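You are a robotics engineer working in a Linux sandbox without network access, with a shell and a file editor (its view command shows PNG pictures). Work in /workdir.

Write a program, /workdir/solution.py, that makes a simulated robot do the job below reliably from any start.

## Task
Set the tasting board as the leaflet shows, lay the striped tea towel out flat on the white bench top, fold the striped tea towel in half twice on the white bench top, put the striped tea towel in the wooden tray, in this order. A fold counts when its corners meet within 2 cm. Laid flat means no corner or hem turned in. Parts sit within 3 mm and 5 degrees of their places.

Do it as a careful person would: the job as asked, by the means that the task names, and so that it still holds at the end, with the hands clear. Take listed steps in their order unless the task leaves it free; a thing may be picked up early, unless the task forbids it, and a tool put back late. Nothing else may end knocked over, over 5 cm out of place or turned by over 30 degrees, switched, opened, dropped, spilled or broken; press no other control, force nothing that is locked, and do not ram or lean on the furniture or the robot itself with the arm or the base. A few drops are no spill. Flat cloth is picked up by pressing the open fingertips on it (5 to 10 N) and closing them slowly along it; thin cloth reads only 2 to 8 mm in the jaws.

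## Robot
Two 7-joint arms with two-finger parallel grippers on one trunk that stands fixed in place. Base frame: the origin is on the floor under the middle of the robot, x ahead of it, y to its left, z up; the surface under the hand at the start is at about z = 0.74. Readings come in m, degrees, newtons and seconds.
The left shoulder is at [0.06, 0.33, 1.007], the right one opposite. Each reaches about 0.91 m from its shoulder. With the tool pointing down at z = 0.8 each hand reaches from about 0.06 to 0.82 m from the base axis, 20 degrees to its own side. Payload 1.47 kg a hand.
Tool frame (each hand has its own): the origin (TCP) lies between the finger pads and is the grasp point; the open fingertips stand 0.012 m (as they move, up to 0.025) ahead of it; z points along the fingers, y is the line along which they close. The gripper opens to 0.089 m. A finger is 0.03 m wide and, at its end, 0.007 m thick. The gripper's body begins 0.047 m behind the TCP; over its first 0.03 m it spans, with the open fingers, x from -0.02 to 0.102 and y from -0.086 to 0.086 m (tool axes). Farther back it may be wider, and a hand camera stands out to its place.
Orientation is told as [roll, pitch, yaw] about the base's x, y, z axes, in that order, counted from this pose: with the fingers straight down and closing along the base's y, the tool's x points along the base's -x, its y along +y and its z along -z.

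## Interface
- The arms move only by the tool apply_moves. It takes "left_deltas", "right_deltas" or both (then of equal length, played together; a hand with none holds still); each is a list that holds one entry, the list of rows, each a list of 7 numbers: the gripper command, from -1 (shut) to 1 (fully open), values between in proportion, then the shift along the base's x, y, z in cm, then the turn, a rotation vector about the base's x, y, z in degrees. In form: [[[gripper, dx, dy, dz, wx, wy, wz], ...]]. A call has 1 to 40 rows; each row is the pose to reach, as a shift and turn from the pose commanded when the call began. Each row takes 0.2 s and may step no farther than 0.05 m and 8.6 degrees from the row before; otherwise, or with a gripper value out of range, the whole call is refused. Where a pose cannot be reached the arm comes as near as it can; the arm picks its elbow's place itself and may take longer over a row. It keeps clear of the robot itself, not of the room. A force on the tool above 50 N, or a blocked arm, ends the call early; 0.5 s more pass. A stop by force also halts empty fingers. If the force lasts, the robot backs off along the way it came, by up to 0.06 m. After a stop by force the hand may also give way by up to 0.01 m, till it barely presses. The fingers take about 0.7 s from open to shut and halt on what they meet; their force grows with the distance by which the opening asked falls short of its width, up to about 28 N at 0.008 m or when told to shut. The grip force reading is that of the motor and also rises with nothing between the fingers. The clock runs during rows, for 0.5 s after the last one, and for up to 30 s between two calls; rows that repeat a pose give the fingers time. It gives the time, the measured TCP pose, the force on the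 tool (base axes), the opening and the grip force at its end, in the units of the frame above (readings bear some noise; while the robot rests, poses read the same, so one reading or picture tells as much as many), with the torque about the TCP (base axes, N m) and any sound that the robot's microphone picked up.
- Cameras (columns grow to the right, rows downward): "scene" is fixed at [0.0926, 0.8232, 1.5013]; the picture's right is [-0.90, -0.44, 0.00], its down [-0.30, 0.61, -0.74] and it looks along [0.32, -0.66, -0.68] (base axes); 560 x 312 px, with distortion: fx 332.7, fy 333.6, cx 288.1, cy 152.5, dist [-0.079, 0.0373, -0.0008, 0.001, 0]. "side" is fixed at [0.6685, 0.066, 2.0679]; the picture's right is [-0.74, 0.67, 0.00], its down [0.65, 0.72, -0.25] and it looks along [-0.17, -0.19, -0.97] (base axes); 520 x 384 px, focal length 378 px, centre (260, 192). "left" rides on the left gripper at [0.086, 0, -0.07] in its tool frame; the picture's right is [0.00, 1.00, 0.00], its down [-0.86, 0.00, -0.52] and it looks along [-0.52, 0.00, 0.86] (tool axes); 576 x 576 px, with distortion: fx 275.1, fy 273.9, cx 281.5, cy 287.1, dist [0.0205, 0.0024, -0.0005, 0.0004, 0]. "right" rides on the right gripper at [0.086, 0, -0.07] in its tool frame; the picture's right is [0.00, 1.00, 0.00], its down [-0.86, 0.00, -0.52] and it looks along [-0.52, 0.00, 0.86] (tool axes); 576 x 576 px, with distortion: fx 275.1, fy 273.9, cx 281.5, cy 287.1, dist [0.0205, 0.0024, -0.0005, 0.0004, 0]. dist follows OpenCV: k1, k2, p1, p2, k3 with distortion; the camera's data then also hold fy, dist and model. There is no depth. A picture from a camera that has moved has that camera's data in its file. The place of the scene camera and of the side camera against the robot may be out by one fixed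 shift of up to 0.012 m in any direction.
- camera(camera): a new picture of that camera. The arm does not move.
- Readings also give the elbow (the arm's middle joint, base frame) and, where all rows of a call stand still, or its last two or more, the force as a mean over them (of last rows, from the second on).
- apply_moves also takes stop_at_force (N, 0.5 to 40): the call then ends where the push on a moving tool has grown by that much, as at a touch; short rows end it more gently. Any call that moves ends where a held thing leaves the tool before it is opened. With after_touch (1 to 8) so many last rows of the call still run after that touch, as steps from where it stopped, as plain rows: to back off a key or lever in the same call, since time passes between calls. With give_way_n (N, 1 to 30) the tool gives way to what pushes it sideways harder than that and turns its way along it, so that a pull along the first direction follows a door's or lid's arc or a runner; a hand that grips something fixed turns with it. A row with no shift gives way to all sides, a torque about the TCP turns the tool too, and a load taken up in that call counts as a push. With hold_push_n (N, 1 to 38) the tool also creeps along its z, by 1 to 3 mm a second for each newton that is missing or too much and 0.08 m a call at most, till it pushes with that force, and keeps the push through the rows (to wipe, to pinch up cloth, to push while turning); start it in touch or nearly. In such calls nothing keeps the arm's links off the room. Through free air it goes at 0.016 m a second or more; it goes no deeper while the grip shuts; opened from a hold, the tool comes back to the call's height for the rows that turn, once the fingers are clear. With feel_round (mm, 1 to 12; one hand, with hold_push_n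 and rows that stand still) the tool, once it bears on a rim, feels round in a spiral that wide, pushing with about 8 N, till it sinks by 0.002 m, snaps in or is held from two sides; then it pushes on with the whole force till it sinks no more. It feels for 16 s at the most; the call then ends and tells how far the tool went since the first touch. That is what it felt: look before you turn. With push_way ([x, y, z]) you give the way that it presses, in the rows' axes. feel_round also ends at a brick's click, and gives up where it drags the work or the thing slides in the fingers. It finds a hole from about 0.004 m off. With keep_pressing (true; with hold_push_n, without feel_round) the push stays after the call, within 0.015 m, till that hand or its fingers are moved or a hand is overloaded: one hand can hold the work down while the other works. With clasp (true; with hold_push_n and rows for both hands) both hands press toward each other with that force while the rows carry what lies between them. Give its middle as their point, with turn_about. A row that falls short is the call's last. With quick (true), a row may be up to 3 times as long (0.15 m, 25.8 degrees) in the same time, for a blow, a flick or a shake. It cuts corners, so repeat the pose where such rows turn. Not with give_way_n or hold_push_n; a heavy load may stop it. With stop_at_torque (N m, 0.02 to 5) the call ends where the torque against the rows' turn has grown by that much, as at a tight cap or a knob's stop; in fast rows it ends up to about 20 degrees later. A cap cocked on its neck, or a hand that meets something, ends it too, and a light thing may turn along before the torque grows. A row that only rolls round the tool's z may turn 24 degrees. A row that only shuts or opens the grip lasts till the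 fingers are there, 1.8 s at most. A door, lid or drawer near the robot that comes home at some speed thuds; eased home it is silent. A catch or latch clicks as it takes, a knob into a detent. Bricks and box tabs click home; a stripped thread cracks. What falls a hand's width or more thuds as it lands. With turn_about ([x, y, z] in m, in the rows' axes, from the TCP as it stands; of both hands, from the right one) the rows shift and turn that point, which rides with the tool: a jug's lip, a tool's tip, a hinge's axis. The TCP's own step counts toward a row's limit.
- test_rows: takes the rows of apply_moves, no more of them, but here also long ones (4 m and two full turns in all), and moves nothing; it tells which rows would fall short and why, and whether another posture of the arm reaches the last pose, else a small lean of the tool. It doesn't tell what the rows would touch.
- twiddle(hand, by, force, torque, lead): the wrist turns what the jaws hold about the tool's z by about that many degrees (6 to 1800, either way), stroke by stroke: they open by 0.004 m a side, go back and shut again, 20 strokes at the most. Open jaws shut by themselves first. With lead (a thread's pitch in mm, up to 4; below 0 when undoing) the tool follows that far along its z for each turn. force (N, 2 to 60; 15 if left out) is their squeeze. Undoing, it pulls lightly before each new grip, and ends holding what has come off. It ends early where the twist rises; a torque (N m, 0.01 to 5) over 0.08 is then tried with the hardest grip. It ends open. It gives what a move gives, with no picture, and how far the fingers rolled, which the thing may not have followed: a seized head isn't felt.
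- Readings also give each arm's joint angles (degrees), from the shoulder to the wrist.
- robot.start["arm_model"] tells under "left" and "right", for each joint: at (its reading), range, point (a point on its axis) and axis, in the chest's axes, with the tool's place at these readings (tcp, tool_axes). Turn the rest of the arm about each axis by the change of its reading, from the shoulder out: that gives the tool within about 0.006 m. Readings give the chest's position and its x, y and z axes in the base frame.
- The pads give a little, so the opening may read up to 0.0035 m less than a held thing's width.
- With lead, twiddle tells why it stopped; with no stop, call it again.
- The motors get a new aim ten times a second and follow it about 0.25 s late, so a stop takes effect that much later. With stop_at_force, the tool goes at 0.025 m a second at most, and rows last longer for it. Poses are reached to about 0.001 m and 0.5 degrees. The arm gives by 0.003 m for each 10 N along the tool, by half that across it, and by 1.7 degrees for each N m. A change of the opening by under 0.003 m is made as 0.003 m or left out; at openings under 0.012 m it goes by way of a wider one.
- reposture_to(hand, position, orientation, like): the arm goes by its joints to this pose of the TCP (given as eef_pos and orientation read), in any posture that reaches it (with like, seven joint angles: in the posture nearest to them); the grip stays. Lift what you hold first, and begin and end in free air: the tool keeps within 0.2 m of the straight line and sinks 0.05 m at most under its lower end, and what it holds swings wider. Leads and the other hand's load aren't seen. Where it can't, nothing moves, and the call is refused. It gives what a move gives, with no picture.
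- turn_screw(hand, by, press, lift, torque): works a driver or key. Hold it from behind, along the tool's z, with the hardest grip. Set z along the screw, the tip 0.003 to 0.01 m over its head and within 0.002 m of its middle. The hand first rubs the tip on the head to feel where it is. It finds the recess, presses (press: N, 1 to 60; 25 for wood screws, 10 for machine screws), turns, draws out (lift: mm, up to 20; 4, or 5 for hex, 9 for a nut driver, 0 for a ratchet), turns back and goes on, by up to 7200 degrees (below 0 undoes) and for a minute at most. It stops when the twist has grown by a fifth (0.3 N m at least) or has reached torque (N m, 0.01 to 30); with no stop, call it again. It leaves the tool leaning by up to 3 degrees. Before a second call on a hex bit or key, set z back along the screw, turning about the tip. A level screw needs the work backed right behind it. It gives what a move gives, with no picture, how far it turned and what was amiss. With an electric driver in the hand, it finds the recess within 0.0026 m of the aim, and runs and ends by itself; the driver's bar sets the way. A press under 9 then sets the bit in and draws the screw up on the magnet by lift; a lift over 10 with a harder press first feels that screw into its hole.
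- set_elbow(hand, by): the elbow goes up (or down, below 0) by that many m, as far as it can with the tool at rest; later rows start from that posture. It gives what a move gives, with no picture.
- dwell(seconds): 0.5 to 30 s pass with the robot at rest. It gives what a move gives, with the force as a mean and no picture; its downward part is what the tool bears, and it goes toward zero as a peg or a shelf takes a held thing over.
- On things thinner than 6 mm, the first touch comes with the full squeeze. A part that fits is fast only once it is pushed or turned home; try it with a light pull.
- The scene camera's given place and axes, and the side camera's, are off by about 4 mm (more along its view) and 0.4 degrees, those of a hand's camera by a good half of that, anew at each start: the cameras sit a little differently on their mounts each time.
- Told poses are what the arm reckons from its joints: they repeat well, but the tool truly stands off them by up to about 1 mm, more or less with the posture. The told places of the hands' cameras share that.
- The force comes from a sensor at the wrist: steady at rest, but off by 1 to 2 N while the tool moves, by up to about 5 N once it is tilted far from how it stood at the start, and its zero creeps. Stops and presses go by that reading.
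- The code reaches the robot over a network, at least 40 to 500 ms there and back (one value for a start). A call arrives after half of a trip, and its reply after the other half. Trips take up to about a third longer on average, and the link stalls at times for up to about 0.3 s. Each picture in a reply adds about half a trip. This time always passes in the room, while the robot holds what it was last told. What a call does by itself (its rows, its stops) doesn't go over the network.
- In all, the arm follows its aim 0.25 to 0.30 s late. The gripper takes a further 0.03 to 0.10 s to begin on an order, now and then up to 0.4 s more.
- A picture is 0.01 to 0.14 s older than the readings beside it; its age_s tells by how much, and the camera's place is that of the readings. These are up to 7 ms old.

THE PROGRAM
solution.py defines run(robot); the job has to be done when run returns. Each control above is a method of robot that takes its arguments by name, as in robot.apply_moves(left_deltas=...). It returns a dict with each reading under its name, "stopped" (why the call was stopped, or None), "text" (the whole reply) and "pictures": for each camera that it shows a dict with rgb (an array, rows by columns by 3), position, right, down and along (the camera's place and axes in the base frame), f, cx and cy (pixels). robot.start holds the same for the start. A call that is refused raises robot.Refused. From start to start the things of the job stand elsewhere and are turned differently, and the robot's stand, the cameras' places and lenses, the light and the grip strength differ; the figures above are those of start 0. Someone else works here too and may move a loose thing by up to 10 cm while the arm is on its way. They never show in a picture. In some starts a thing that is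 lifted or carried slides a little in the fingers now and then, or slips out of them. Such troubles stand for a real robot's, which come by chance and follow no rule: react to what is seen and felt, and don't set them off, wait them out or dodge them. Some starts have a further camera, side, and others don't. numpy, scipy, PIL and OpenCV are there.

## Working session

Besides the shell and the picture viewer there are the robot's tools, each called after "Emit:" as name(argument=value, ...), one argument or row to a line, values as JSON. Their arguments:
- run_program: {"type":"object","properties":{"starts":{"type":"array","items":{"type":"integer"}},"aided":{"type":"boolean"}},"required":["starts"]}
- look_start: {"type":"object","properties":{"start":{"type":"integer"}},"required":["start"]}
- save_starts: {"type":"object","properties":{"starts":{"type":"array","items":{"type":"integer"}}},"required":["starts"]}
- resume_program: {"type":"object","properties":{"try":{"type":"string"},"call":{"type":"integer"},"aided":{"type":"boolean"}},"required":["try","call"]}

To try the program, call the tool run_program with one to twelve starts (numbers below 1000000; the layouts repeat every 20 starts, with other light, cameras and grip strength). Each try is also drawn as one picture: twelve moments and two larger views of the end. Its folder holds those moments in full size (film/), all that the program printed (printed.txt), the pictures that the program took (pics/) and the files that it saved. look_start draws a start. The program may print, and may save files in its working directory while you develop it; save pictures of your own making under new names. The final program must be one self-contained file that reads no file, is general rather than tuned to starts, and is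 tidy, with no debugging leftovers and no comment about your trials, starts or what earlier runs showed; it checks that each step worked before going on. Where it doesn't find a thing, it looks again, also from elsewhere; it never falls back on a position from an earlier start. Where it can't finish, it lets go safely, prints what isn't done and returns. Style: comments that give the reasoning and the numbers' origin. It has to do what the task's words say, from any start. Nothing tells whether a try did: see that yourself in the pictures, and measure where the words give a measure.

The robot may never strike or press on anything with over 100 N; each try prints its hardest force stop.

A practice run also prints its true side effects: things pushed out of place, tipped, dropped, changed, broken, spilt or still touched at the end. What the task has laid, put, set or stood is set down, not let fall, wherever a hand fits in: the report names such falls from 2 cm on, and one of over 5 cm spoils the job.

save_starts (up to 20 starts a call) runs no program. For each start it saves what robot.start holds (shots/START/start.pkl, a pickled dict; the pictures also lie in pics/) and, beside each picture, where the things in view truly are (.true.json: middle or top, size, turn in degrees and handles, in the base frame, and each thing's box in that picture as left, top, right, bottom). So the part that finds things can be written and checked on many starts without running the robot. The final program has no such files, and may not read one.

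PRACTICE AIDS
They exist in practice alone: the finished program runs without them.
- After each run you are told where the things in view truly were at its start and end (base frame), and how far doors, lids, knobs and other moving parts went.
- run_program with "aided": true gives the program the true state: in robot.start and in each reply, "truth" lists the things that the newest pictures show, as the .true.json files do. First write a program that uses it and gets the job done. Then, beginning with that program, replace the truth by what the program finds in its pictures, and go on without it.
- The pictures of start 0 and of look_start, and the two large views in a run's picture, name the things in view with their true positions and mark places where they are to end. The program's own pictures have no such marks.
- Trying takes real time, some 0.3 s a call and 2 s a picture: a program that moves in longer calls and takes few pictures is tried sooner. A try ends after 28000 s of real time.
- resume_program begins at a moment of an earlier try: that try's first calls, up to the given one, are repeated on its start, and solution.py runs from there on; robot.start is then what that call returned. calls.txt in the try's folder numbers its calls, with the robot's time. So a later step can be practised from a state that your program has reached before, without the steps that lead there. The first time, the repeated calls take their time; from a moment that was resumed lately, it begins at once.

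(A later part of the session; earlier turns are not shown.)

Emit:
run_program(
  starts=[12,13,14,15,16,17,18,19,4,0,1,2],
  aided=true,
)

```text
start 12: the program ran to its end; ended at 440 s after 256 calls; force stops 0; side effects: none; picture: runs/073_start12/film.png
truly, at the start (base frame, m): tasting board middle [0.476, 0.222, 0.749], turned -86.0 degrees; brewing cup middle [0.213, 0.172, 0.768], turned -118.0 degrees; china lid middle [0.323, 0.121, 0.754], turned -147.0 degrees; tasting bowl middle [0.564, 0.366, 0.759], turned 5.0 degrees; tasting bowl middle [0.27, 0.348, 0.759], turned -98.0 degrees; tasting bowl middle [0.369, 0.02, 0.759], turned 91.0 degrees; striped tea towel middle [0.404, -0.147, 0.759], its own corners [[0.322, -0.152, 0.741], [0.375, -0.197, 0.741], [0.507, -0.068, 0.741], [0.461, -0.133, 0.801]], 22% lying open; white bench top top [0.546, -0.16, 0.74], turned -90.0 degrees; towel tray top [0.386, -0.52, 0.745], turned -90.0 degrees; leaflet middle [0.773, 0.149, 0.873], turned -90.0 degrees; wooden tray middle [0.386, -0.52, 0.752], turned -90.0 degrees
truly, at the end (base frame, m): tasting board middle [0.475, 0.221, 0.749], turned -86.0 degrees; brewing cup middle [0.273, 0.264, 0.768], turned 23.0 degrees; china lid middle [0.323, 0.121, 0.754], turned -147.0 degrees; tasting bowl middle [0.564, 0.366, 0.759], turned 5.0 degrees; tasting bowl middle [0.27, 0.348, 0.759], turned -98.0 degrees; tasting bowl middle [0.369, 0.02, 0.759], turned 91.0 degrees; striped tea towel middle [0.404, -0.147, 0.759], its own corners [[0.322, -0.152, 0.741], [0.375, -0.197, 0.741], [0.507, -0.068, 0.741], [0.461, -0.133, 0.801]], 22% lying open; white bench top top [0.546, -0.16, 0.74], turned -90.0 degrees; towel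 tray top [0.386, -0.52, 0.745], turned -90.0 degrees; wooden tray middle [0.386, -0.52, 0.752], turned -90.0 degrees; leaflet middle [0.773, 0.149, 0.873], turned -90.0 degrees

start 13: the program ran to its end; ended at 548 s after 232 calls; force stops 0; side effects: none; picture: runs/073_start13/film.png
truly, at the start (base frame, m): tasting board middle [0.631, 0.199, 0.749], turned -5.0 degrees; brewing cup middle [0.652, 0.419, 0.768], turned 30.0 degrees; china lid middle [0.712, 0.511, 0.754], turned -106.0 degrees; tasting bowl middle [0.485, 0.395, 0.759], turned -62.0 degrees; tasting bowl middle [0.459, 0.487, 0.759], turned -19.0 degrees; tasting bowl middle [0.446, 0.115, 0.759], turned -171.0 degrees; striped tea towel middle [0.6, -0.014, 0.757], its own corners [[0.501, -0.031, 0.741], [0.583, -0.05, 0.741], [0.686, 0.082, 0.741], [0.561, 0.1, 0.741]], 26% lying open; white bench top top [0.696, -0.01, 0.74], turned -90.0 degrees; towel tray top [0.536, -0.37, 0.745], turned -90.0 degrees; wooden tray middle [0.536, -0.37, 0.752], turned -90.0 degrees
truly, at the end (base frame, m): tasting board middle [0.631, 0.199, 0.749], turned -5.0 degrees; brewing cup middle [0.597, 0.237, 0.779], turned 26.0 degrees; china lid middle [0.597, 0.237, 0.814], turned -109.0 degrees; tasting bowl middle [0.663, 0.161, 0.771], turned -42.0 degrees; tasting bowl middle [0.592, 0.167, 0.771], turned 122.0 degrees; tasting bowl middle [0.669, 0.231, 0.771], turned -62.0 degrees; striped tea towel middle [0.542, -0.397, 0.758], its own corners [[0.645, -0.449, 0.748], [0.624, -0.456, 0.746], [0.608, -0.388, 0.746], [0.509, -0.328, 0.746]], 25% lying open; white bench top top [0.696, -0.01, 0.74], turned -90.0 degrees; towel tray top [0.536, -0.37, 0.745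], turned -90.0 degrees; wooden tray middle [0.536, -0.37, 0.752], turned -90.0 degrees

start 14: the program ran to its end; ended at 523 s after 217 calls; force stops 0; side effects: none; picture: runs/073_start14/film.png
truly, at the start (base frame, m): tasting board middle [0.574, 0.12, 0.749], turned -62.0 degrees; brewing cup middle [0.542, 0.282, 0.768], turned 51.0 degrees; china lid middle [0.384, 0.382, 0.754], turned -15.0 degrees; tasting bowl middle [0.373, 0.283, 0.759], turned 93.0 degrees; tasting bowl middle [0.666, 0.305, 0.759], turned 22.0 degrees; tasting bowl middle [0.397, -0.005, 0.759], turned -37.0 degrees; striped tea towel middle [0.534, -0.127, 0.759], its own corners [[0.448, -0.13, 0.741], [0.516, -0.167, 0.741], [0.669, -0.044, 0.741], [0.539, -0.015, 0.742]], 23% lying open; white bench top top [0.646, -0.11, 0.74], turned -90.0 degrees; towel tray top [0.486, -0.47, 0.745], turned -90.0 degrees; wooden tray middle [0.486, -0.47, 0.752], turned -90.0 degrees
truly, at the end (base frame, m): tasting board middle [0.574, 0.12, 0.749], turned -62.0 degrees; brewing cup middle [0.587, 0.168, 0.779], turned 55.0 degrees; china lid middle [0.588, 0.168, 0.814], turned -19.0 degrees; tasting bowl middle [0.526, 0.134, 0.771], turned -3.0 degrees; tasting bowl middle [0.56, 0.072, 0.771], turned 20.0 degrees; tasting bowl middle [0.621, 0.105, 0.771], turned -7.0 degrees; striped tea towel middle [0.488, -0.499, 0.762], its own corners [[0.557, -0.564, 0.749], [0.536, -0.563, 0.752], [0.561, -0.461, 0.746], [0.505, -0.457, 0.746]], 19% lying open; white bench top top [0.646, -0.11, 0.74], turned -90.0 degrees; towel tray top [0.486, -0.47, 0.745], turned -90.0 degrees; wooden tray middle [0.486, -0.47, 0.752], turned -90.0 degrees

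start 15: the program ran to its end; ended at 548 s after 230 calls; force stops 0; side effects: none; picture: runs/073_start15/film.png
truly, at the start (base frame, m): tasting board middle [0.61, 0.187, 0.749], turned 64.0 degrees; brewing cup middle [0.451, 0.214, 0.768], turned 50.0 degrees; china lid middle [0.477, 0.364, 0.754], turned 170.0 degrees; tasting bowl middle [0.356, 0.258, 0.759], turned -81.0 degrees; tasting bowl middle [0.622, 0.409, 0.759], turned -82.0 degrees; tasting bowl middle [0.416, 0.097, 0.759], turned 1.0 degrees; striped tea towel middle [0.547, -0.059, 0.758], its own corners [[0.457, -0.084, 0.741], [0.534, -0.116, 0.741], [0.618, 0.042, 0.741], [0.52, 0.065, 0.741]], 23% lying open; white bench top top [0.646, -0.06, 0.74], turned -90.0 degrees; towel tray top [0.486, -0.42, 0.745], turned -90.0 degrees; leaflet middle [0.869, 0.231, 0.873], turned -92.0 degrees
truly, at the end (base frame, m): tasting board middle [0.61, 0.186, 0.749], turned 64.0 degrees; brewing cup middle [0.562, 0.169, 0.779], turned 50.0 degrees; china lid middle [0.562, 0.169, 0.814], turned 176.0 degrees; tasting bowl middle [0.594, 0.235, 0.771], turned 102.0 degrees; tasting bowl middle [0.624, 0.139, 0.771], turned 124.0 degrees; tasting bowl middle [0.657, 0.203, 0.771], turned -8.0 degrees; striped tea towel middle [0.491, -0.427, 0.75], its own corners [[0.576, -0.504, 0.748], [0.578, -0.503, 0.749], [0.584, -0.491, 0.751], [0.568, -0.503, 0.746]], 25% lying open; white bench top top [0.646, -0.06, 0.74], turned -90.0 degrees; towel tray top [0.486, -0.42, 0.745], turned -90.0 degrees; wooden tray middle [0.486, -0.42, 0.752], turned -90.0 degrees

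start 16: the program ran to its end; ended at 478 s after 223 calls; force stops 0; side effects: none; picture: runs/073_start16/film.png
truly, at the start (base frame, m): tasting board middle [0.664, 0.19, 0.749], turned -94.0 degrees; brewing cup middle [0.501, 0.327, 0.768], turned 172.0 degrees; china lid middle [0.704, 0.349, 0.754], turned 131.0 degrees; tasting bowl middle [0.535, 0.245, 0.759], turned -81.0 degrees; tasting bowl middle [0.493, 0.027, 0.759], turned -93.0 degrees; tasting bowl middle [0.415, 0.299, 0.759], turned 15.0 degrees; striped tea towel middle [0.647, -0.098, 0.757], its own corners [[0.556, -0.059, 0.741], [0.605, -0.127, 0.741], [0.768, -0.07, 0.741], [0.711, 0.008, 0.741]], 24% lying open; white bench top top [0.696, -0.11, 0.74], turned -90.0 degrees; towel tray top [0.536, -0.47, 0.745], turned -90.0 degrees; wooden tray middle [0.536, -0.47, 0.752], turned -90.0 degrees
truly, at the end (base frame, m): tasting board middle [0.664, 0.19, 0.749], turned -94.0 degrees; china lid middle [0.701, 0.222, 0.814], turned 127.0 degrees; tasting bowl middle [0.695, 0.151, 0.771], turned -3.0 degrees; tasting bowl middle [0.631, 0.228, 0.771], turned -120.0 degrees; tasting bowl middle [0.625, 0.157, 0.771], turned 26.0 degrees; striped tea towel middle [0.544, -0.469, 0.756], its own corners [[0.618, -0.508, 0.746], [0.637, -0.518, 0.76], [0.626, -0.543, 0.757], [0.629, -0.516, 0.756]], 24% lying open; white bench top top [0.696, -0.11, 0.74], turned -90.0 degrees; towel tray top [0.536, -0.47, 0.745], turned -90.0 degrees; wooden tray middle [0.536, -0.47, 0.752], turned -90.0 degrees

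start 17: the program ran to its end; ended at 789 s after 308 calls; force stops 0; side effects: none; picture: runs/073_start17/film.png
truly, at the start (base frame, m): tasting board middle [0.591, 0.163, 0.749], turned -52.0 degrees; brewing cup middle [0.32, 0.247, 0.768], turned 129.0 degrees; china lid middle [0.374, 0.398, 0.754], turned -143.0 degrees; tasting bowl middle [0.568, 0.366, 0.759], turned -45.0 degrees; tasting bowl middle [0.547, 0.469, 0.759], turned 90.0 degrees; tasting bowl middle [0.402, 0.068, 0.759], turned -79.0 degrees; striped tea towel middle [0.546, -0.079, 0.759], its own corners [[0.454, -0.07, 0.741], [0.518, -0.122, 0.741], [0.644, -0.033, 0.749], [0.539, -0.071, 0.769]], 22% lying open; white bench top top [0.646, -0.06, 0.74], turned -90.0 degrees; towel tray top [0.486, -0.42, 0.745], turned -90.0 degrees; leaflet middle [0.858, 0.259, 0.873], turned -89.0 degrees; wooden tray middle [0.486, -0.42, 0.752], turned -90.0 degrees
truly, at the end (base frame, m): tasting board middle [0.59, 0.163, 0.749], turned -52.0 degrees; brewing cup middle [0.596, 0.213, 0.779], turned 127.0 degrees; china lid middle [0.596, 0.213, 0.814], turned -145.0 degrees; tasting bowl middle [0.585, 0.114, 0.771], turned -41.0 degrees; tasting bowl middle [0.54, 0.17, 0.771], turned -4.0 degrees; tasting bowl middle [0.64, 0.156, 0.771], turned -88.0 degrees; striped tea towel middle [0.51, -0.135, 0.742], its own corners [[0.305, -0.27, 0.746], [0.321, 0.021, 0.741], [0.717, -0.002, 0.741], [0.686, -0.272, 0.741]], 99% lying open; white bench top top [0.646, -0.06, 0.74], turned -90.0 degrees; towel tray top [0.486, -0.42, 0.745], turned -90.0 degrees; wooden tray middle [0.486, -0.42, 0.752], turned -90.0 degrees; leaflet middle [0.858, 0.259, 0.873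], turned -89.0 degrees

start 18: the program ran to its end; ended at 682 s after 269 calls; force stops 0; side effects: none; picture: runs/073_start18/film.png
truly, at the start (base frame, m): tasting board middle [0.503, 0.227, 0.749], turned -136.0 degrees; brewing cup middle [0.421, 0.39, 0.768], turned -24.0 degrees; china lid middle [0.303, 0.38, 0.754], turned -175.0 degrees; tasting bowl middle [0.287, 0.04, 0.759], turned -82.0 degrees; tasting bowl middle [0.589, 0.411, 0.759], turned 178.0 degrees; tasting bowl middle [0.253, 0.223, 0.759], turned -89.0 degrees; striped tea towel middle [0.394, -0.056, 0.755], its own corners [[0.299, -0.063, 0.741], [0.381, -0.094, 0.741], [0.497, 0.015, 0.741], [0.384, 0.078, 0.741]], 28% lying open; white bench top top [0.546, -0.06, 0.74], turned -90.0 degrees; towel tray top [0.386, -0.42, 0.745], turned -90.0 degrees; wooden tray middle [0.386, -0.42, 0.752], turned -90.0 degrees; leaflet middle [0.754, 0.171, 0.873], turned -92.0 degrees
truly, at the end (base frame, m): tasting board middle [0.504, 0.226, 0.749], turned -136.0 degrees; brewing cup middle [0.554, 0.226, 0.779], turned -23.0 degrees; china lid middle [0.554, 0.226, 0.814], turned -176.0 degrees; tasting bowl middle [0.453, 0.226, 0.771], turned -60.0 degrees; tasting bowl middle [0.502, 0.176, 0.771], turned 112.0 degrees; tasting bowl middle [0.505, 0.276, 0.771], turned -180.0 degrees; striped tea towel middle [0.391, -0.428, 0.749], its own corners [[0.487, -0.495, 0.749], [0.48, -0.501, 0.751], [0.486, -0.495, 0.751], [0.482, -0.496, 0.746]], 26% lying open; white bench top top [0.546, -0.06, 0.74], turned -90.0 degrees; towel tray top [0.386, -0.42, 0.745], turned -90.0 degrees; wooden tray middle [0.386, -0.42, 0.752], turned -90.0 degrees

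start 19: the program ran to its end; ended at 774 s after 292 calls; force stops 0; side effects: none; picture: runs/073_start19/film.png
truly, at the start (base frame, m): tasting board middle [0.615, 0.078, 0.749], turned -97.0 degrees; brewing cup middle [0.622, 0.325, 0.768], turned -157.0 degrees; china lid middle [0.429, 0.086, 0.754], turned -5.0 degrees; tasting bowl middle [0.535, 0.297, 0.759], turned 84.0 degrees; tasting bowl middle [0.34, 0.216, 0.759], turned -118.0 degrees; tasting bowl middle [0.401, 0.007, 0.759], turned -92.0 degrees; striped tea towel middle [0.562, -0.127, 0.757], its own corners [[0.456, -0.129, 0.741], [0.541, -0.148, 0.741], [0.654, -0.046, 0.741], [0.643, -0.097, 0.784]], 23% lying open; white bench top top [0.646, -0.16, 0.74], turned -90.0 degrees; towel tray top [0.486, -0.52, 0.745], turned -90.0 degrees; wooden tray middle [0.486, -0.52, 0.752], turned -90.0 degrees
truly, at the end (base frame, m): tasting board middle [0.616, 0.077, 0.749], turned -97.0 degrees; brewing cup middle [0.655, 0.108, 0.779], turned -154.0 degrees; china lid middle [0.655, 0.108, 0.814], turned -7.0 degrees; tasting bowl middle [0.577, 0.045, 0.771], turned 50.0 degrees; tasting bowl middle [0.585, 0.116, 0.771], turned 162.0 degrees; tasting bowl middle [0.647, 0.037, 0.771], turned -90.0 degrees; striped tea towel middle [0.512, -0.229, 0.742], its own corners [[0.703, -0.122, 0.743], [0.716, -0.366, 0.747], [0.321, -0.376, 0.741], [0.309, -0.1, 0.746]], 91% lying open; white bench top top [0.646, -0.16, 0.74], turned -90.0 degrees; towel tray top [0.486, -0.52, 0.745], turned -90.0 degrees; wooden tray middle [0.486, -0.52, 0.752], turned -90.0 degrees; leaflet middle [0.858, 0.112, 0.873], turned -83.0 degrees

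start 4: the program ran to its end; ended at 574 s after 274 calls; force stops 0; side effects: none; picture: runs/073_start4/film.png
truly, at the start (base frame, m): tasting board middle [0.512, -0.007, 0.749], turned 179.0 degrees; brewing cup middle [0.446, 0.149, 0.768], turned 73.0 degrees; china lid middle [0.458, 0.266, 0.754], turned -172.0 degrees; tasting bowl middle [0.335, -0.107, 0.759], turned -127.0 degrees; tasting bowl middle [0.285, 0.079, 0.759], turned 95.0 degrees; tasting bowl middle [0.278, 0.232, 0.759], turned 101.0 degrees; striped tea towel middle [0.459, -0.218, 0.757], its own corners [[0.379, -0.211, 0.741], [0.446, -0.241, 0.741], [0.583, -0.15, 0.741], [0.445, -0.109, 0.741]], 24% lying open; white bench top top [0.546, -0.21, 0.74], turned -90.0 degrees; towel tray top [0.386, -0.57, 0.745], turned -90.0 degrees; leaflet middle [0.729, 0.011, 0.873], turned -91.0 degrees; wooden tray middle [0.386, -0.57, 0.752], turned -90.0 degrees
truly, at the end (base frame, m): tasting board middle [0.512, -0.006, 0.749], turned 179.0 degrees; brewing cup middle [0.548, -0.042, 0.779], turned 76.0 degrees; china lid middle [0.547, -0.042, 0.814], turned -170.0 degrees; tasting bowl middle [0.476, -0.04, 0.771], turned -115.0 degrees; tasting bowl middle [0.549, 0.029, 0.771], turned 66.0 degrees; tasting bowl middle [0.478, 0.03, 0.771], turned 118.0 degrees; striped tea towel middle [0.364, -0.577, 0.76], its own corners [[0.4, -0.53, 0.746], [0.42, -0.591, 0.746], [0.505, -0.611, 0.747], [0.394, -0.647, 0.747]], 24% lying open; white bench top top [0.546, -0.21, 0.74], turned -90.0 degrees; towel tray top [0.386, -0.57, 0.745], turned -90.0 degrees; wooden tray middle [0.386, -0.57, 0.752], turned -90.0 degrees

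start 0: the program ran to its end; ended at 822 s after 335 calls; force stops 0; side effects: none; picture: runs/073_start0/film.png
truly, at the start (base frame, m): tasting board middle [0.501, 0.073, 0.749], turned 26.0 degrees; brewing cup middle [0.514, 0.37, 0.768], turned 99.0 degrees; china lid middle [0.496, 0.254, 0.754], turned 95.0 degrees; tasting bowl middle [0.343, 0.229, 0.759], turned -60.0 degrees; tasting bowl middle [0.247, 0.19, 0.759], turned -71.0 degrees; tasting bowl middle [0.342, 0.011, 0.759], turned 95.0 degrees; striped tea towel middle [0.503, -0.167, 0.758], its own corners [[0.417, -0.168, 0.741], [0.482, -0.193, 0.741], [0.578, -0.112, 0.741], [0.514, -0.115, 0.744]], 22% lying open; white bench top top [0.546, -0.16, 0.74], turned -90.0 degrees; towel tray top [0.386, -0.52, 0.745], turned -90.0 degrees; wooden tray middle [0.386, -0.52, 0.752], turned -90.0 degrees; leaflet middle [0.743, 0.142, 0.873], turned -90.0 degrees
truly, at the end (base frame, m): tasting board middle [0.5, 0.073, 0.749], turned 26.0 degrees; brewing cup middle [0.453, 0.089, 0.779], turned 99.0 degrees; china lid middle [0.452, 0.088, 0.814], turned 96.0 degrees; tasting bowl middle [0.483, 0.025, 0.771], turned -83.0 degrees; tasting bowl middle [0.517, 0.12, 0.771], turned 47.0 degrees; tasting bowl middle [0.548, 0.057, 0.771], turned 109.0 degrees; striped tea towel middle [0.398, -0.553, 0.766], its own corners [[0.406, -0.577, 0.75], [0.476, -0.575, 0.757], [0.492, -0.566, 0.752], [0.475, -0.556, 0.746]], 19% lying open; white bench top top [0.546, -0.16, 0.74], turned -90.0 degrees; towel tray top [0.386, -0.52, 0.745], turned -90.0 degrees; wooden tray middle [0.386, -0.52, 0.752], turned -90.0 degrees

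start 1: the program ran to its end; ended at 751 s after 261 calls; force stops 0; side effects: none; picture: runs/073_start1/film.png
truly, at the start (base frame, m): tasting board middle [0.505, 0.132, 0.749], turned -46.0 degrees; brewing cup middle [0.336, 0.132, 0.768], turned 135.0 degrees; china lid middle [0.234, 0.358, 0.754], turned -179.0 degrees; tasting bowl middle [0.438, 0.343, 0.759], turned 151.0 degrees; tasting bowl middle [0.344, 0.368, 0.759], turned 130.0 degrees; tasting bowl middle [0.338, 0.269, 0.759], turned -158.0 degrees; striped tea towel middle [0.433, -0.199, 0.756], its own corners [[0.332, -0.192, 0.741], [0.423, -0.214, 0.741], [0.531, -0.133, 0.741], [0.419, -0.15, 0.752]], 24% lying open; white bench top top [0.546, -0.16, 0.74], turned -90.0 degrees; towel tray top [0.386, -0.52, 0.745], turned -90.0 degrees; leaflet middle [0.742, 0.129, 0.873], turned -88.0 degrees; wooden tray middle [0.386, -0.52, 0.752], turned -90.0 degrees
truly, at the end (base frame, m): tasting board middle [0.505, 0.131, 0.749], turned -46.0 degrees; brewing cup middle [0.505, 0.182, 0.779], turned 137.0 degrees; china lid middle [0.505, 0.182, 0.814], turned 172.0 degrees; tasting bowl middle [0.505, 0.081, 0.771], turned 120.0 degrees; tasting bowl middle [0.455, 0.133, 0.771], turned 135.0 degrees; tasting bowl middle [0.555, 0.129, 0.771], turned -18.0 degrees; striped tea towel middle [0.464, -0.242, 0.744], its own corners [[0.635, -0.375, 0.742], [0.658, -0.145, 0.741], [0.307, -0.258, 0.748], [0.255, -0.354, 0.744]], 70% lying open; white bench top top [0.546, -0.16, 0.74], turned -90.0 degrees; towel tray top [0.386, -0.52, 0.745], turned -90.0 degrees; wooden tray middle [0.386, -0.52, 0.752], turned -90.0 degrees; leaflet middle [0.742,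 0.129, 0.873], turned -88.0 degrees

start 2: the program ran to its end; ended at 924 s after 362 calls; force stops 0; side effects: none; picture: runs/073_start2/film.png
truly, at the start (base frame, m): tasting board middle [0.524, 0.218, 0.749], turned 111.0 degrees; brewing cup middle [0.6, 0.39, 0.768], turned -112.0 degrees; china lid middle [0.47, 0.443, 0.754], turned 97.0 degrees; tasting bowl middle [0.287, 0.215, 0.759], turned -52.0 degrees; tasting bowl middle [0.314, 0.353, 0.759], turned -100.0 degrees; tasting bowl middle [0.309, 0.104, 0.759], turned 147.0 degrees; striped tea towel middle [0.501, -0.055, 0.759], its own corners [[0.401, -0.017, 0.741], [0.473, -0.082, 0.741], [0.61, -0.013, 0.741], [0.494, 0.02, 0.741]], 24% lying open; white bench top top [0.596, -0.06, 0.74], turned -90.0 degrees; towel tray top [0.436, -0.42, 0.745], turned -90.0 degrees; wooden tray middle [0.436, -0.42, 0.752], turned -90.0 degrees; leaflet middle [0.781, 0.266, 0.873], turned -91.0 degrees
truly, at the end (base frame, m): tasting board middle [0.524, 0.217, 0.749], turned 111.0 degrees; brewing cup middle [0.505, 0.171, 0.779], turned -139.0 degrees; china lid middle [0.505, 0.171, 0.814], turned 92.0 degrees; tasting bowl middle [0.57, 0.197, 0.771], turned 72.0 degrees; tasting bowl middle [0.478, 0.239, 0.771], turned -20.0 degrees; tasting bowl middle [0.543, 0.264, 0.771], turned 173.0 degrees; striped tea towel middle [0.472, -0.142, 0.759], its own corners [[0.455, -0.206, 0.77], [0.425, -0.189, 0.767], [0.495, -0.213, 0.741], [0.404, -0.159, 0.741]], 15% lying open; white bench top top [0.596, -0.06, 0.74], turned -90.0 degrees; towel tray top [0.436, -0.42, 0.745], turned -90.0 degrees; wooden tray middle [0.436, -0.42, 0.752], turned -90.0 degrees
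```

```bash
cd /workdir; for k in 12 13 14 15 16 17 18 19 4 0 1 2; do echo "== $k"; grep -E "^(RES|FLAT|TOWEL|Traceback|.*Failed|.*Error|EXC|WIPE|scooped|stop|track|SLIPPED)" runs/073_start$k/log.txt | cut -c1-130 | tr '\n' ';' | cut -c1-900; echo; done
```

```text
== 12
Traceback (most recent call last):;    raise Failed(f"the {step.kind.name} is not in its place");<run_path>.Failed: the brewing cup is not in its place;

== 13
TOWEL call 84 origin [ 0.3622 -0.2606];FLAT 319.8 call 137;track 0.01 8;RES f1 pairs 4 4 all 298 fit [196. 293.] box [200. 296.];track 0.01 8;RES f2 pairs 122 109 all 132 fit [153. 225.] box [202. 232.];scooped 0.0065;RES tray pairs 182 70 all 182 fit [169. 193.] box [184. 201.];

== 14
TOWEL call 83 origin [ 0.3175 -0.3551];FLAT 320.6 call 139;track 0.01 8;RES f1 pairs 7 4 all 299 fit [196. 294.] box [200. 299.];track 0.01 8;RES f2 pairs 116 128 all 137 fit [140. 197.] box [194. 203.];scooped 0.002;RES tray pairs 119 105 all 119 fit [151. 162.] box [159. 170.];

== 15
TOWEL call 104 origin [ 0.3162 -0.3087];FLAT 351 call 150;track 0.01 8;RES f1 pairs 3 5 all 298 fit [193. 289.] box [198. 293.];track 0.01 8;RES f2 pairs 11 5 all 12 fit [137. 194.] box [140. 202.];scooped 0.0072;RES tray pairs 8 14 all 21 fit [141. 195.] box [146. 198.];

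== 16
TOWEL call 85 origin [ 0.3662 -0.3511];FLAT 289.8 call 141;track 0.01 8;RES f1 pairs 3 4 all 298 fit [194. 292.] box [199. 297.];track 0.01 8;RES f2 pairs 9 28 all 40 fit [166. 197.] box [172. 205.];stop 0.0108;scooped 0.0108;RES tray pairs 17 27 all 38 fit [137. 199.] box [155. 204.];

== 17
TOWEL call 83 origin [ 0.3113 -0.306 ];EXC an arm was held up;WIPE 1 r 0.01124;WIPE 2 r 0.008733;Traceback (most recent call last):;    raise Failed("the towel does not lie flat");<run_path>.Failed: the towel does not lie flat;

== 18
TOWEL call 87 origin [ 0.2185 -0.3077];FLAT 459.6 call 182;track 0.01 8;RES f1 pairs 7 5 all 298 fit [195. 292.] box [200. 297.];track 0.01 8;RES f2 pairs 34 8 all 38 fit [139. 195.] box [142. 199.];scooped 0.0079;RES tray pairs 6 8 all 9 fit [141. 197.] box [144. 203.];

== 19
TOWEL call 87 origin [ 0.3179 -0.408 ];WIPE 2 r 0.01506;Traceback (most recent call last):;    raise Failed("the towel does not lie flat");<run_path>.Failed: the towel does not lie flat;

== 4
TOWEL call 134 origin [ 0.216  -0.4585];FLAT 386.8 call 190;track 0.007317 1;RES f1 pairs 4 4 all 298 fit [195. 290.] box [201. 294.];track 0.002826 4;RES f2 pairs 125 169 all 177 fit [231. 189.] box [238. 243.];scooped 0.0049;RES tray pairs 117 87 all 133 fit [158. 212.] box [170. 217.];

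== 0
TOWEL call 116 origin [ 0.2148 -0.4049];FLAT 650.4 call 264;track 0.01 8;RES f1 pairs 2 10 all 294 fit [194. 292.] box [200. 296.];track 0.01 8;RES f2 pairs 14 6 all 18 fit [139. 195.] box [155. 203.];scooped 0.0109;RES tray pairs 72 19 all 87 fit [162. 168.] box [167. 178.];

== 1
TOWEL call 96 origin [ 0.2194 -0.406 ];EXC an arm was held up;Traceback (most recent call last):;    raise Failed("the towel does not lie flat");<run_path>.Failed: the towel does not lie flat;

== 2
TOWEL call 84 origin [ 0.2691 -0.3057];WIPE 1 r 0.007655;WIPE 2 l 0.01199;WIPE 3 r 0.01624;EXC a hand did not get to the cloth;WIPE 1 r 0.008346;WIPE 3 r 0.0105;EXC the hands would meet;Traceback (most recent call last):;    raise Failed("the towel does not lie flat");<run_path>.Failed: the towel does not lie flat;
```

```bash
cd /workdir && grep -v '^  #' runs/073_start12/log.txt | head -50 | cut -c1-200; sed -n 1,60p runs/073_start12/log.txt | grep '^  #' | sed -n 12,40p | cut -c1-260
```

```text
mount [-0.0009 -0.0028 -0.0026 -0.0019  0.0104  0.0013]
touch 0.0007
PUT brewing cup True [-0.0006 -0.0022] seat moved [0.0004 0.0007]
      true [-0.0008 -0.0019] foot 0.751 tilt 0
touch 0.008
PUT BACK []
touch -0.0001
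PUT BACK []
touch 0.0004
PUT BACK []
touch 0.0002
PUT BACK []
touch 0.0014
PUT BACK []
touch 0.0003
PUT BACK []
touch 0.0004
PUT BACK []
touch -0.0001
PUT BACK []
touch 0.0002
PUT BACK []
touch 0
PUT BACK []
touch -0.0003
Traceback (most recent call last):
  File "solution.py", line 2002, in run
    B.survey(); BoardSetter(B).run(); save_bench(B)
                ~~~~~~~~~~~~~~~~~~^^
  File "solution.py", line 758, in run
    self.set_part(step)
    ~~~~~~~~~~~~~^^^^^^
  File "solution.py", line 807, in set_part
    raise Failed(f"the {step.kind.name} is not in its place")
<run_path>.Failed: the brewing cup is not in its place

  #12 19.8s/31 apply  l n14 [0.4624, 0.2192, 1.0001] [0.1, 0.1, -154.0] F[-0.34, 0.11, -0.16] g0.0887/0.1 J[49, -13, -31, 123, -7, 68, 47] 
  #13 camera left
  #14 23.3s/38 apply  l n13 [0.4846, 0.1857, 0.8898] [-0.1, 0.3, -74.6] F[0.28, -0.04, 0.07] g0.0887/0.0 J[44, 2, -25, 128, 0, 50, 123] 
  #15 camera left
  #16 26.1s/42 apply  l n9 [0.4655, 0.1949, 0.9502] [0.1, 0.2, -115.0] F[0.03, -0.09, 0.0] g0.0887/0.0 J[49, -8, -30, 127, -4, 59, 87] 
  #17 camera left
  #18 29.0s/47 apply  l n10 [0.2176, 0.174, 0.848] [0.0, 0.1, -119.5] F[0.15, -0.15, -0.27] g0.0887/0.1 J[53, -44, -10, 173, -9, 51, 112] 
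  #19 camera left
  #20 30.3s/50 apply  l n2 [0.2138, 0.1733, 0.8388] [0.0, 0.1, -119.5] F[0.0, 0.3, 0.1] g0.0749/0.0 J[53, -43, -10, 175, -9, 48, 112] 
  #21 32.6s/52 apply {'stop_at_force': 4} l n7 [0.2142, 0.1736, 0.7986] [0.0, 0.1, -119.5] F[-0.1, 0.0, 0.0] g0.0749/0.1 J[52, -33, -10, 178, -10, 35, 112] 
  #22 34.0s/54 apply  l n2 [0.2141, 0.1737, 0.7987] [0.0, 0.1, -119.5] F[-0.12, 0.22, 0.12] g0.0568/21.3 J[52, -33, -10, 178, -10, 35, 112] 
  #23 39.4s/63 apply  l n23 [0.485, 0.2213, 0.8394] [0.1, -0.1, -121.6] F[0.16, 0.15, -0.91] g0.0568/21.2 J[44, 6, -30, 133, 4, 41, 69] 
  #24 camera left
  #25 41.1s/67 apply  l n5 [0.5087, 0.2602, 0.8392] [0.1, -0.1, -121.6] F[-0.1, 0.0, -0.5] g0.0568/22.1 J[40, 9, -31, 130, 7, 42, 61] 
  #26 42.9s/70 apply {'stop_at_force': 3} l n6 [0.5084, 0.2603, 0.8177] [0.1, -0.1, -121.5] F[-0.2, 0.3, -0.8] g0.0568/21.3 J[42, 12, -34, 131, 11, 39, 58] 
  #27 45.2s/74 apply {'stop_at_force': 3} l n14 [0.5088, 0.2599, 0.8097] [0.1, 0.0, -121.6] F[0.2, 0.3, 0.4] g0.0568/21.7 J[42, 13, -33, 131, 12, 37, 58] stopped in row 9 (left hand): the force on the tool changed by as much as was asked; the commanded pose no
  #28 46.4s/75 apply  l n2 [0.5088, 0.2599, 0.8097] [0.1, -0.1, -121.6] F[0.09, 0.11, 0.11] g0.0712/0.0 J[42, 13, -33, 131, 12, 37, 58] 
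  #29 48.2s/77 apply  l n6 [0.5084, 0.2597, 0.8642] [0.1, -0.1, -121.6] F[-0.27, 0.23, 0.01] g0.0887/0.0 J[44, 6, -35, 129, 5, 45, 63] 
  #30 camera left
  #31 49.3s/79 apply  l n1 [0.5089, 0.2597, 0.87] [0.2, -0.1, -121.6] F[-0.5, 0.3, -0.2] g0.0887/0.1 J[44, 5, -35, 128, 4, 46, 63] 
  #32 52.5s/82 apply  l n13 [0.4538, 0.2261, 0.9799] [0.1, 0.0, 165.2] F[-0.08, -0.1, -0.11] g0.0887/0.1 J[51, -15, -33, 127, -9, 65, 7] 
  #33 camera left
  #34 56.5s/88 apply  l n12 [0.4652, 0.2044, 0.9798] [0.1, 0.0, -124.4] F[0.0, -0.05, 0.16] g0.0887/0.1 J[42, -10, -23, 124, -4, 64, 76] 
  #35 camera left
  #36 62.5s/95 apply  l n22 [0.4302, 0.1202, 1.08] [-0.2, 0.0, 90.2] F[-0.17, 0.02, -0.08] g0.0887/0.1 J[61, -12, -28, 109, -5, 81, -55] 
  #37 camera left
  #38 65.5s/100 apply  l n8 [0.5067, 0.2578, 0.8515] [0.0, -0.1, 96.0] F[0.2, 0.1, -0.1] g0.0749/0.1 J[51, 8, -42, 130, 8, 44, -80] 
  #39 66.5s/101 apply  l n2 [0.5067, 0.2575, 0.8517] [-0.2, -0.1, 95.9] F[0.14, 0.06, 0.14] g0.0749/0.1 J[51, 8, -42, 130, 7, 43, -80] 
  #40 68.8s/103 apply {'stop_at_force': 4} l n7 [0.5069, 0.2574, 0.8121] [-0.1, -0.1, 96.0] F[-0.6, -0.3, -0.1] g0.0749/0.0 J[51, 14, -42, 131, 15, 38, -86] 
```

```bash
cd /workdir && for k in 13 14 4 15 16 18 0; do echo "== $k"; sed -n '/^RES f1/,$p' runs/073_start$k/log.txt | grep -v '^  #' | grep -v "^tray\|^track\|corners" | cut -c1-130; done
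```

```text
== 13
RES f1 pairs 4 4 all 298 fit [196. 293.] box [200. 296.]
LOOK before (-152,2,2) (143,2,1) (146,1,1) (-150,-1,1)
own -4.3 -3.3
pinched 0.0061 0.0082
LOOK shut (-124,10,2) (122,5,3) (129,6,1) (-123,7,1)
LOOK again (-140,7,2) (143,2,3) (149,3,1) (-138,5,1)
own 1.2 0.5
pinched 0.0099 0.0099
LOOK shut (-120,8,2) (126,4,3) (133,4,1) (-118,5,1)
LOOK again (-138,8,2) (145,2,3) (152,4,1) (-136,5,1)
own 2.7 1.6
pinched 0.0109 0.0041
LOOK shut (-120,6,2) (131,0,3) (141,0,1) (-117,3,1)
LOOK hanging (20,-51,32) (47,-41,20) (-31,45,1) (-35,47,12)
0.0031 0.0037
LOOK off (-34,-61,2) (-8,-47,3) (28,56,1) (14,51,2)
LOOK 8 call 212 open 0.32 top 0.773 d[29 15 109 122 132 101] z[2 3 1 2] area 0.03466 
RES f2 pairs 122 109 all 132 fit [153. 225.] box [202. 232.]
scooped 0.0065
LOOK hanging (70,-33,17) (88,-17,19) (-54,-21,15) (-104,70,6)
0.0024
LOOK off (43,-49,8) (50,-28,6) (-17,-11,6) (-76,88,6)
LOOK 9 call 230 open 0.25 top 0.791 d[22 116 70 182 71 172] z[8 6 6 6] area 0.02765 
RES tray pairs 182 70 all 182 fit [169. 193.] box [184. 201.]
== 14
RES f1 pairs 7 4 all 299 fit [196. 294.] box [200. 299.]
LOOK before (-151,1,1) (143,-2,4) (147,-3,5) (-146,-2,1)
own -3.6 -2.4
pinched 0.0028 0.0036
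LOOK shut (-116,6,1) (127,-5,2) (139,-8,4) (-123,-3,2)
LOOK hanging (18,-47,24) (49,-42,20) (-27,35,3) (-40,54,1)
0.0028 0.0036
LOOK off (-13,-59,3) (-3,-55,2) (54,60,4) (-39,54,1)
LOOK 8 call 197 open 0.28 top 0.772 d[11 93 128 116 137 114] z[3 2 4 1] area 0.02845 
RES f2 pairs 116 128 all 137 fit [140. 197.] box [194. 203.]
scooped 0.002
LOOK hanging (63,-19,26) (65,4,27) (-62,-19,10) (-67,35,6)
0.002
LOOK off (53,-17,9) (52,4,12) (-50,-21,6) (-54,35,6)
LOOK 9 call 215 open 0.19 top 0.813 d[21 56 105 119 103 110] z[9 12 6 6] area 0.02246 
RES tray pairs 119 105 all 119 fit [151. 162.] box [159. 170.]
== 4
RES f1 pairs 4 4 all 298 fit [195. 290.] box [201. 294.]
LOOK before (-150,4,2) (145,3,3) (147,-1,1) (-149,0,1)
own -3.4 -3.7
pinched 0.0036 0.0101
LOOK shut (-123,9,2) (118,10,3) (124,6,1) (-122,5,1)
LOOK again (-137,12,2) (131,10,3) (135,6,1) (-134,9,1)
own -3.4 -3.6
pinched 0.0115 0.0095
LOOK shut (-119,10,2) (131,2,3) (140,-5,1) (-114,8,1)
LOOK again (-138,9,2) (142,7,3) (151,1,1) (-133,7,1)
own -3.4 0
pinched 0.0121 0.0095
LOOK shut (-118,9,2) (132,4,3) (144,-5,2) (-114,7,1)
LOOK hanging (19,-60,28) (51,-54,19) (7,52,1) (-76,62,1)
0.0115 0.0095
LOOK off (-25,-66,1) (-10,-66,1) (83,75,1) (-49,57,1)
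LOOK 7 call 254 open 0.37 top 0.768 d[15 133 169 125 177 129] z[1 1 1 1] area 0.03795 
RES f2 pairs 125 169 all 177 fit [231. 189.] box [238. 243.]
scooped 0.0049
LOOK hanging (-106,28,7) (14,-6,87) (34,-53,49) (58,30,37)
0.0043
LOOK off (-65,30,6) (-4,10,6) (16,-75,7) (52,36,7)
LOOK 8 call 272 open 0.24 top 0.802 d[64 117 87 117 133 62] z[6 6 7 7] area 0.02776 
RES tray pairs 117 87 all 133 fit [158. 212.] box [170. 217.]
== 15
RES f1 pairs 3 5 all 298 fit [193. 289.] box [198. 293.]
LOOK before (-152,-2,1) (146,1,1) (142,0,3) (-151,0,3)
own -3.8 -2.8
pinched 0.008 0.0048
LOOK shut (-132,-5,1) (133,2,1) (129,1,3) (-129,-6,3)
LOOK again (-146,-4,1) (143,6,1) (139,5,3) (-145,-4,4)
own 0 -2.8
pinched 0.0048 0.0108
LOOK shut (-118,3,1) (117,11,1) (114,10,3) (-117,1,3)
LOOK again (-141,3,1) (139,9,1) (137,7,3) (-140,1,4)
own -0.5 -2.8
pinched 0.0064 0.0112
LOOK shut (-114,7,1) (118,11,1) (115,9,3) (-113,5,3)
LOOK hanging (-7,2,27) (5,-4,30) (16,-4,39) (-14,6,28)
0.006 0.0104
LOOK off (4,4,2) (4,-3,4) (-1,-4,6) (-7,3,1)
LOOK 6 call 210 open 0.27 top 0.758 d[7 9 5 11 9 12] z[2 4 6 1] area 0.02671 
RES f2 pairs 11 5 all 12 fit [137. 194.] box [140. 202.]
scooped 0.0072
LOOK hanging (-3,-1,9) (9,0,11) (16,-12,24) (-24,13,7)
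0.0048
LOOK off (4,1,8) (3,-1,9) (-9,-7,11) (3,9,6)
LOOK 7 call 228 open 0.25 top 0.769 d[2 20 13 8 15 10] z[8 9 11 6] area 0.02748 
RES tray pairs 8 14 all 21 fit [141. 195.] box [146. 198.]
== 16
RES f1 pairs 3 4 all 298 fit [194. 292.] box [199. 297.]
LOOK before (-148,1,2) (148,-2,3) (150,-4,1) (-146,-1,1)
own -1.7 -0.7
pinched 0.0043 0.0048
LOOK shut (-121,4,2) (126,9,5) (141,1,1) (-119,1,1)
LOOK hanging (-9,1,29) (25,-8,27) (-15,5,4) (-1,2,27)
0.0041 0.0043
LOOK off (-16,-1,2) (0,-9,5) (23,6,1) (-8,4,1)
LOOK 8 call 200 open 0.3 top 0.76 d[18 31 27 9 40 15] z[2 5 1 1] area 0.03105 
RES f2 pairs 9 28 all 40 fit [166. 197.] box [172. 205.]
stop 0.0108
scooped 0.0108
LOOK hanging (-60,-9,13) (27,-6,59) (16,5,33) (16,9,56)
0.0104
LOOK off (-13,9,6) (-3,-10,20) (22,2,17) (-5,-2,16)
LOOK 9 call 221 open 0.24 top 0.778 d[21 27 27 14 36 8] z[6 20 17 16] area 0.02768 
RES tray pairs 17 27 all 38 fit [137. 199.] box [155. 204.]
== 18
RES f1 pairs 7 5 all 298 fit [195. 292.] box [200. 297.]
LOOK before (-153,-4,1) (141,0,1) (145,3,3) (-150,1,5)
own -2.6 -3.7
pinched 0.0072 0.0036
LOOK shut (-130,0,1) (127,2,1) (131,4,3) (-125,5,5)
LOOK again (-147,-1,1) (138,2,1) (140,5,3) (-145,2,6)
own -4.2 -3.2
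pinched 0.0065 0.0043
LOOK shut (-128,-4,1) (127,-2,1) (130,1,3) (-124,-1,5)
LOOK hanging (10,1,21) (12,3,20) (10,-8,26) (-31,4,30)
0.0043 0.004
LOOK off (6,-2,1) (12,0,3) (7,-7,4) (-25,9,1)
LOOK 11 call 249 open 0.27 top 0.758 d[6 36 8 34 5 38] z[1 3 4 1] area 0.02695 
RES f2 pairs 34 8 all 38 fit [139. 195.] box [142. 199.]
scooped 0.0079
LOOK hanging (-10,-7,22) (12,-9,20) (19,-12,27) (-21,28,33)
0.004
LOOK off (-2,-3,9) (4,4,11) (-2,-2,11) (-1,2,6)
LOOK 12 call 267 open 0.26 top 0.766 d[9 4 8 5 1 5] z[9 11 11 6] area 0.02781 
RES tray pairs 6 8 all 9 fit [141. 197.] box [144. 203.]
== 0
RES f1 pairs 2 10 all 294 fit [194. 292.] box [200. 296.]
LOOK before (-149,0,2) (143,0,13) (143,-1,3) (-150,-2,1)
own -3 -2.9
pinched 0.0056 0.0056
LOOK shut (-121,1,1) (123,7,11) (123,4,3) (-126,-1,1)
LOOK hanging (-11,3,20) (17,-5,28) (1,-5,17) (-6,6,14)
0.0053 0.0049
LOOK off (-9,2,1) (1,-6,11) (3,-5,5) (4,9,1)
LOOK 14 call 315 open 0.27 top 0.766 d[13 13 2 14 14 15] z[1 11 5 1] area 0.02745 
RES f2 pairs 14 6 all 18 fit [139. 195.] box [155. 203.]
scooped 0.0109
LOOK hanging (-3,48,29) (88,1,33) (-38,-35,12) (-46,-14,9)
0.0105
LOOK off (8,56,10) (6,-14,17) (-3,-30,12) (-12,-13,6)
LOOK 15 call 333 open 0.19 top 0.804 d[70 20 18 72 87 19] z[10 17 12 6] area 0.02155 
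RES tray pairs 72 19 all 87 fit [162. 168.] box [167. 178.]
```

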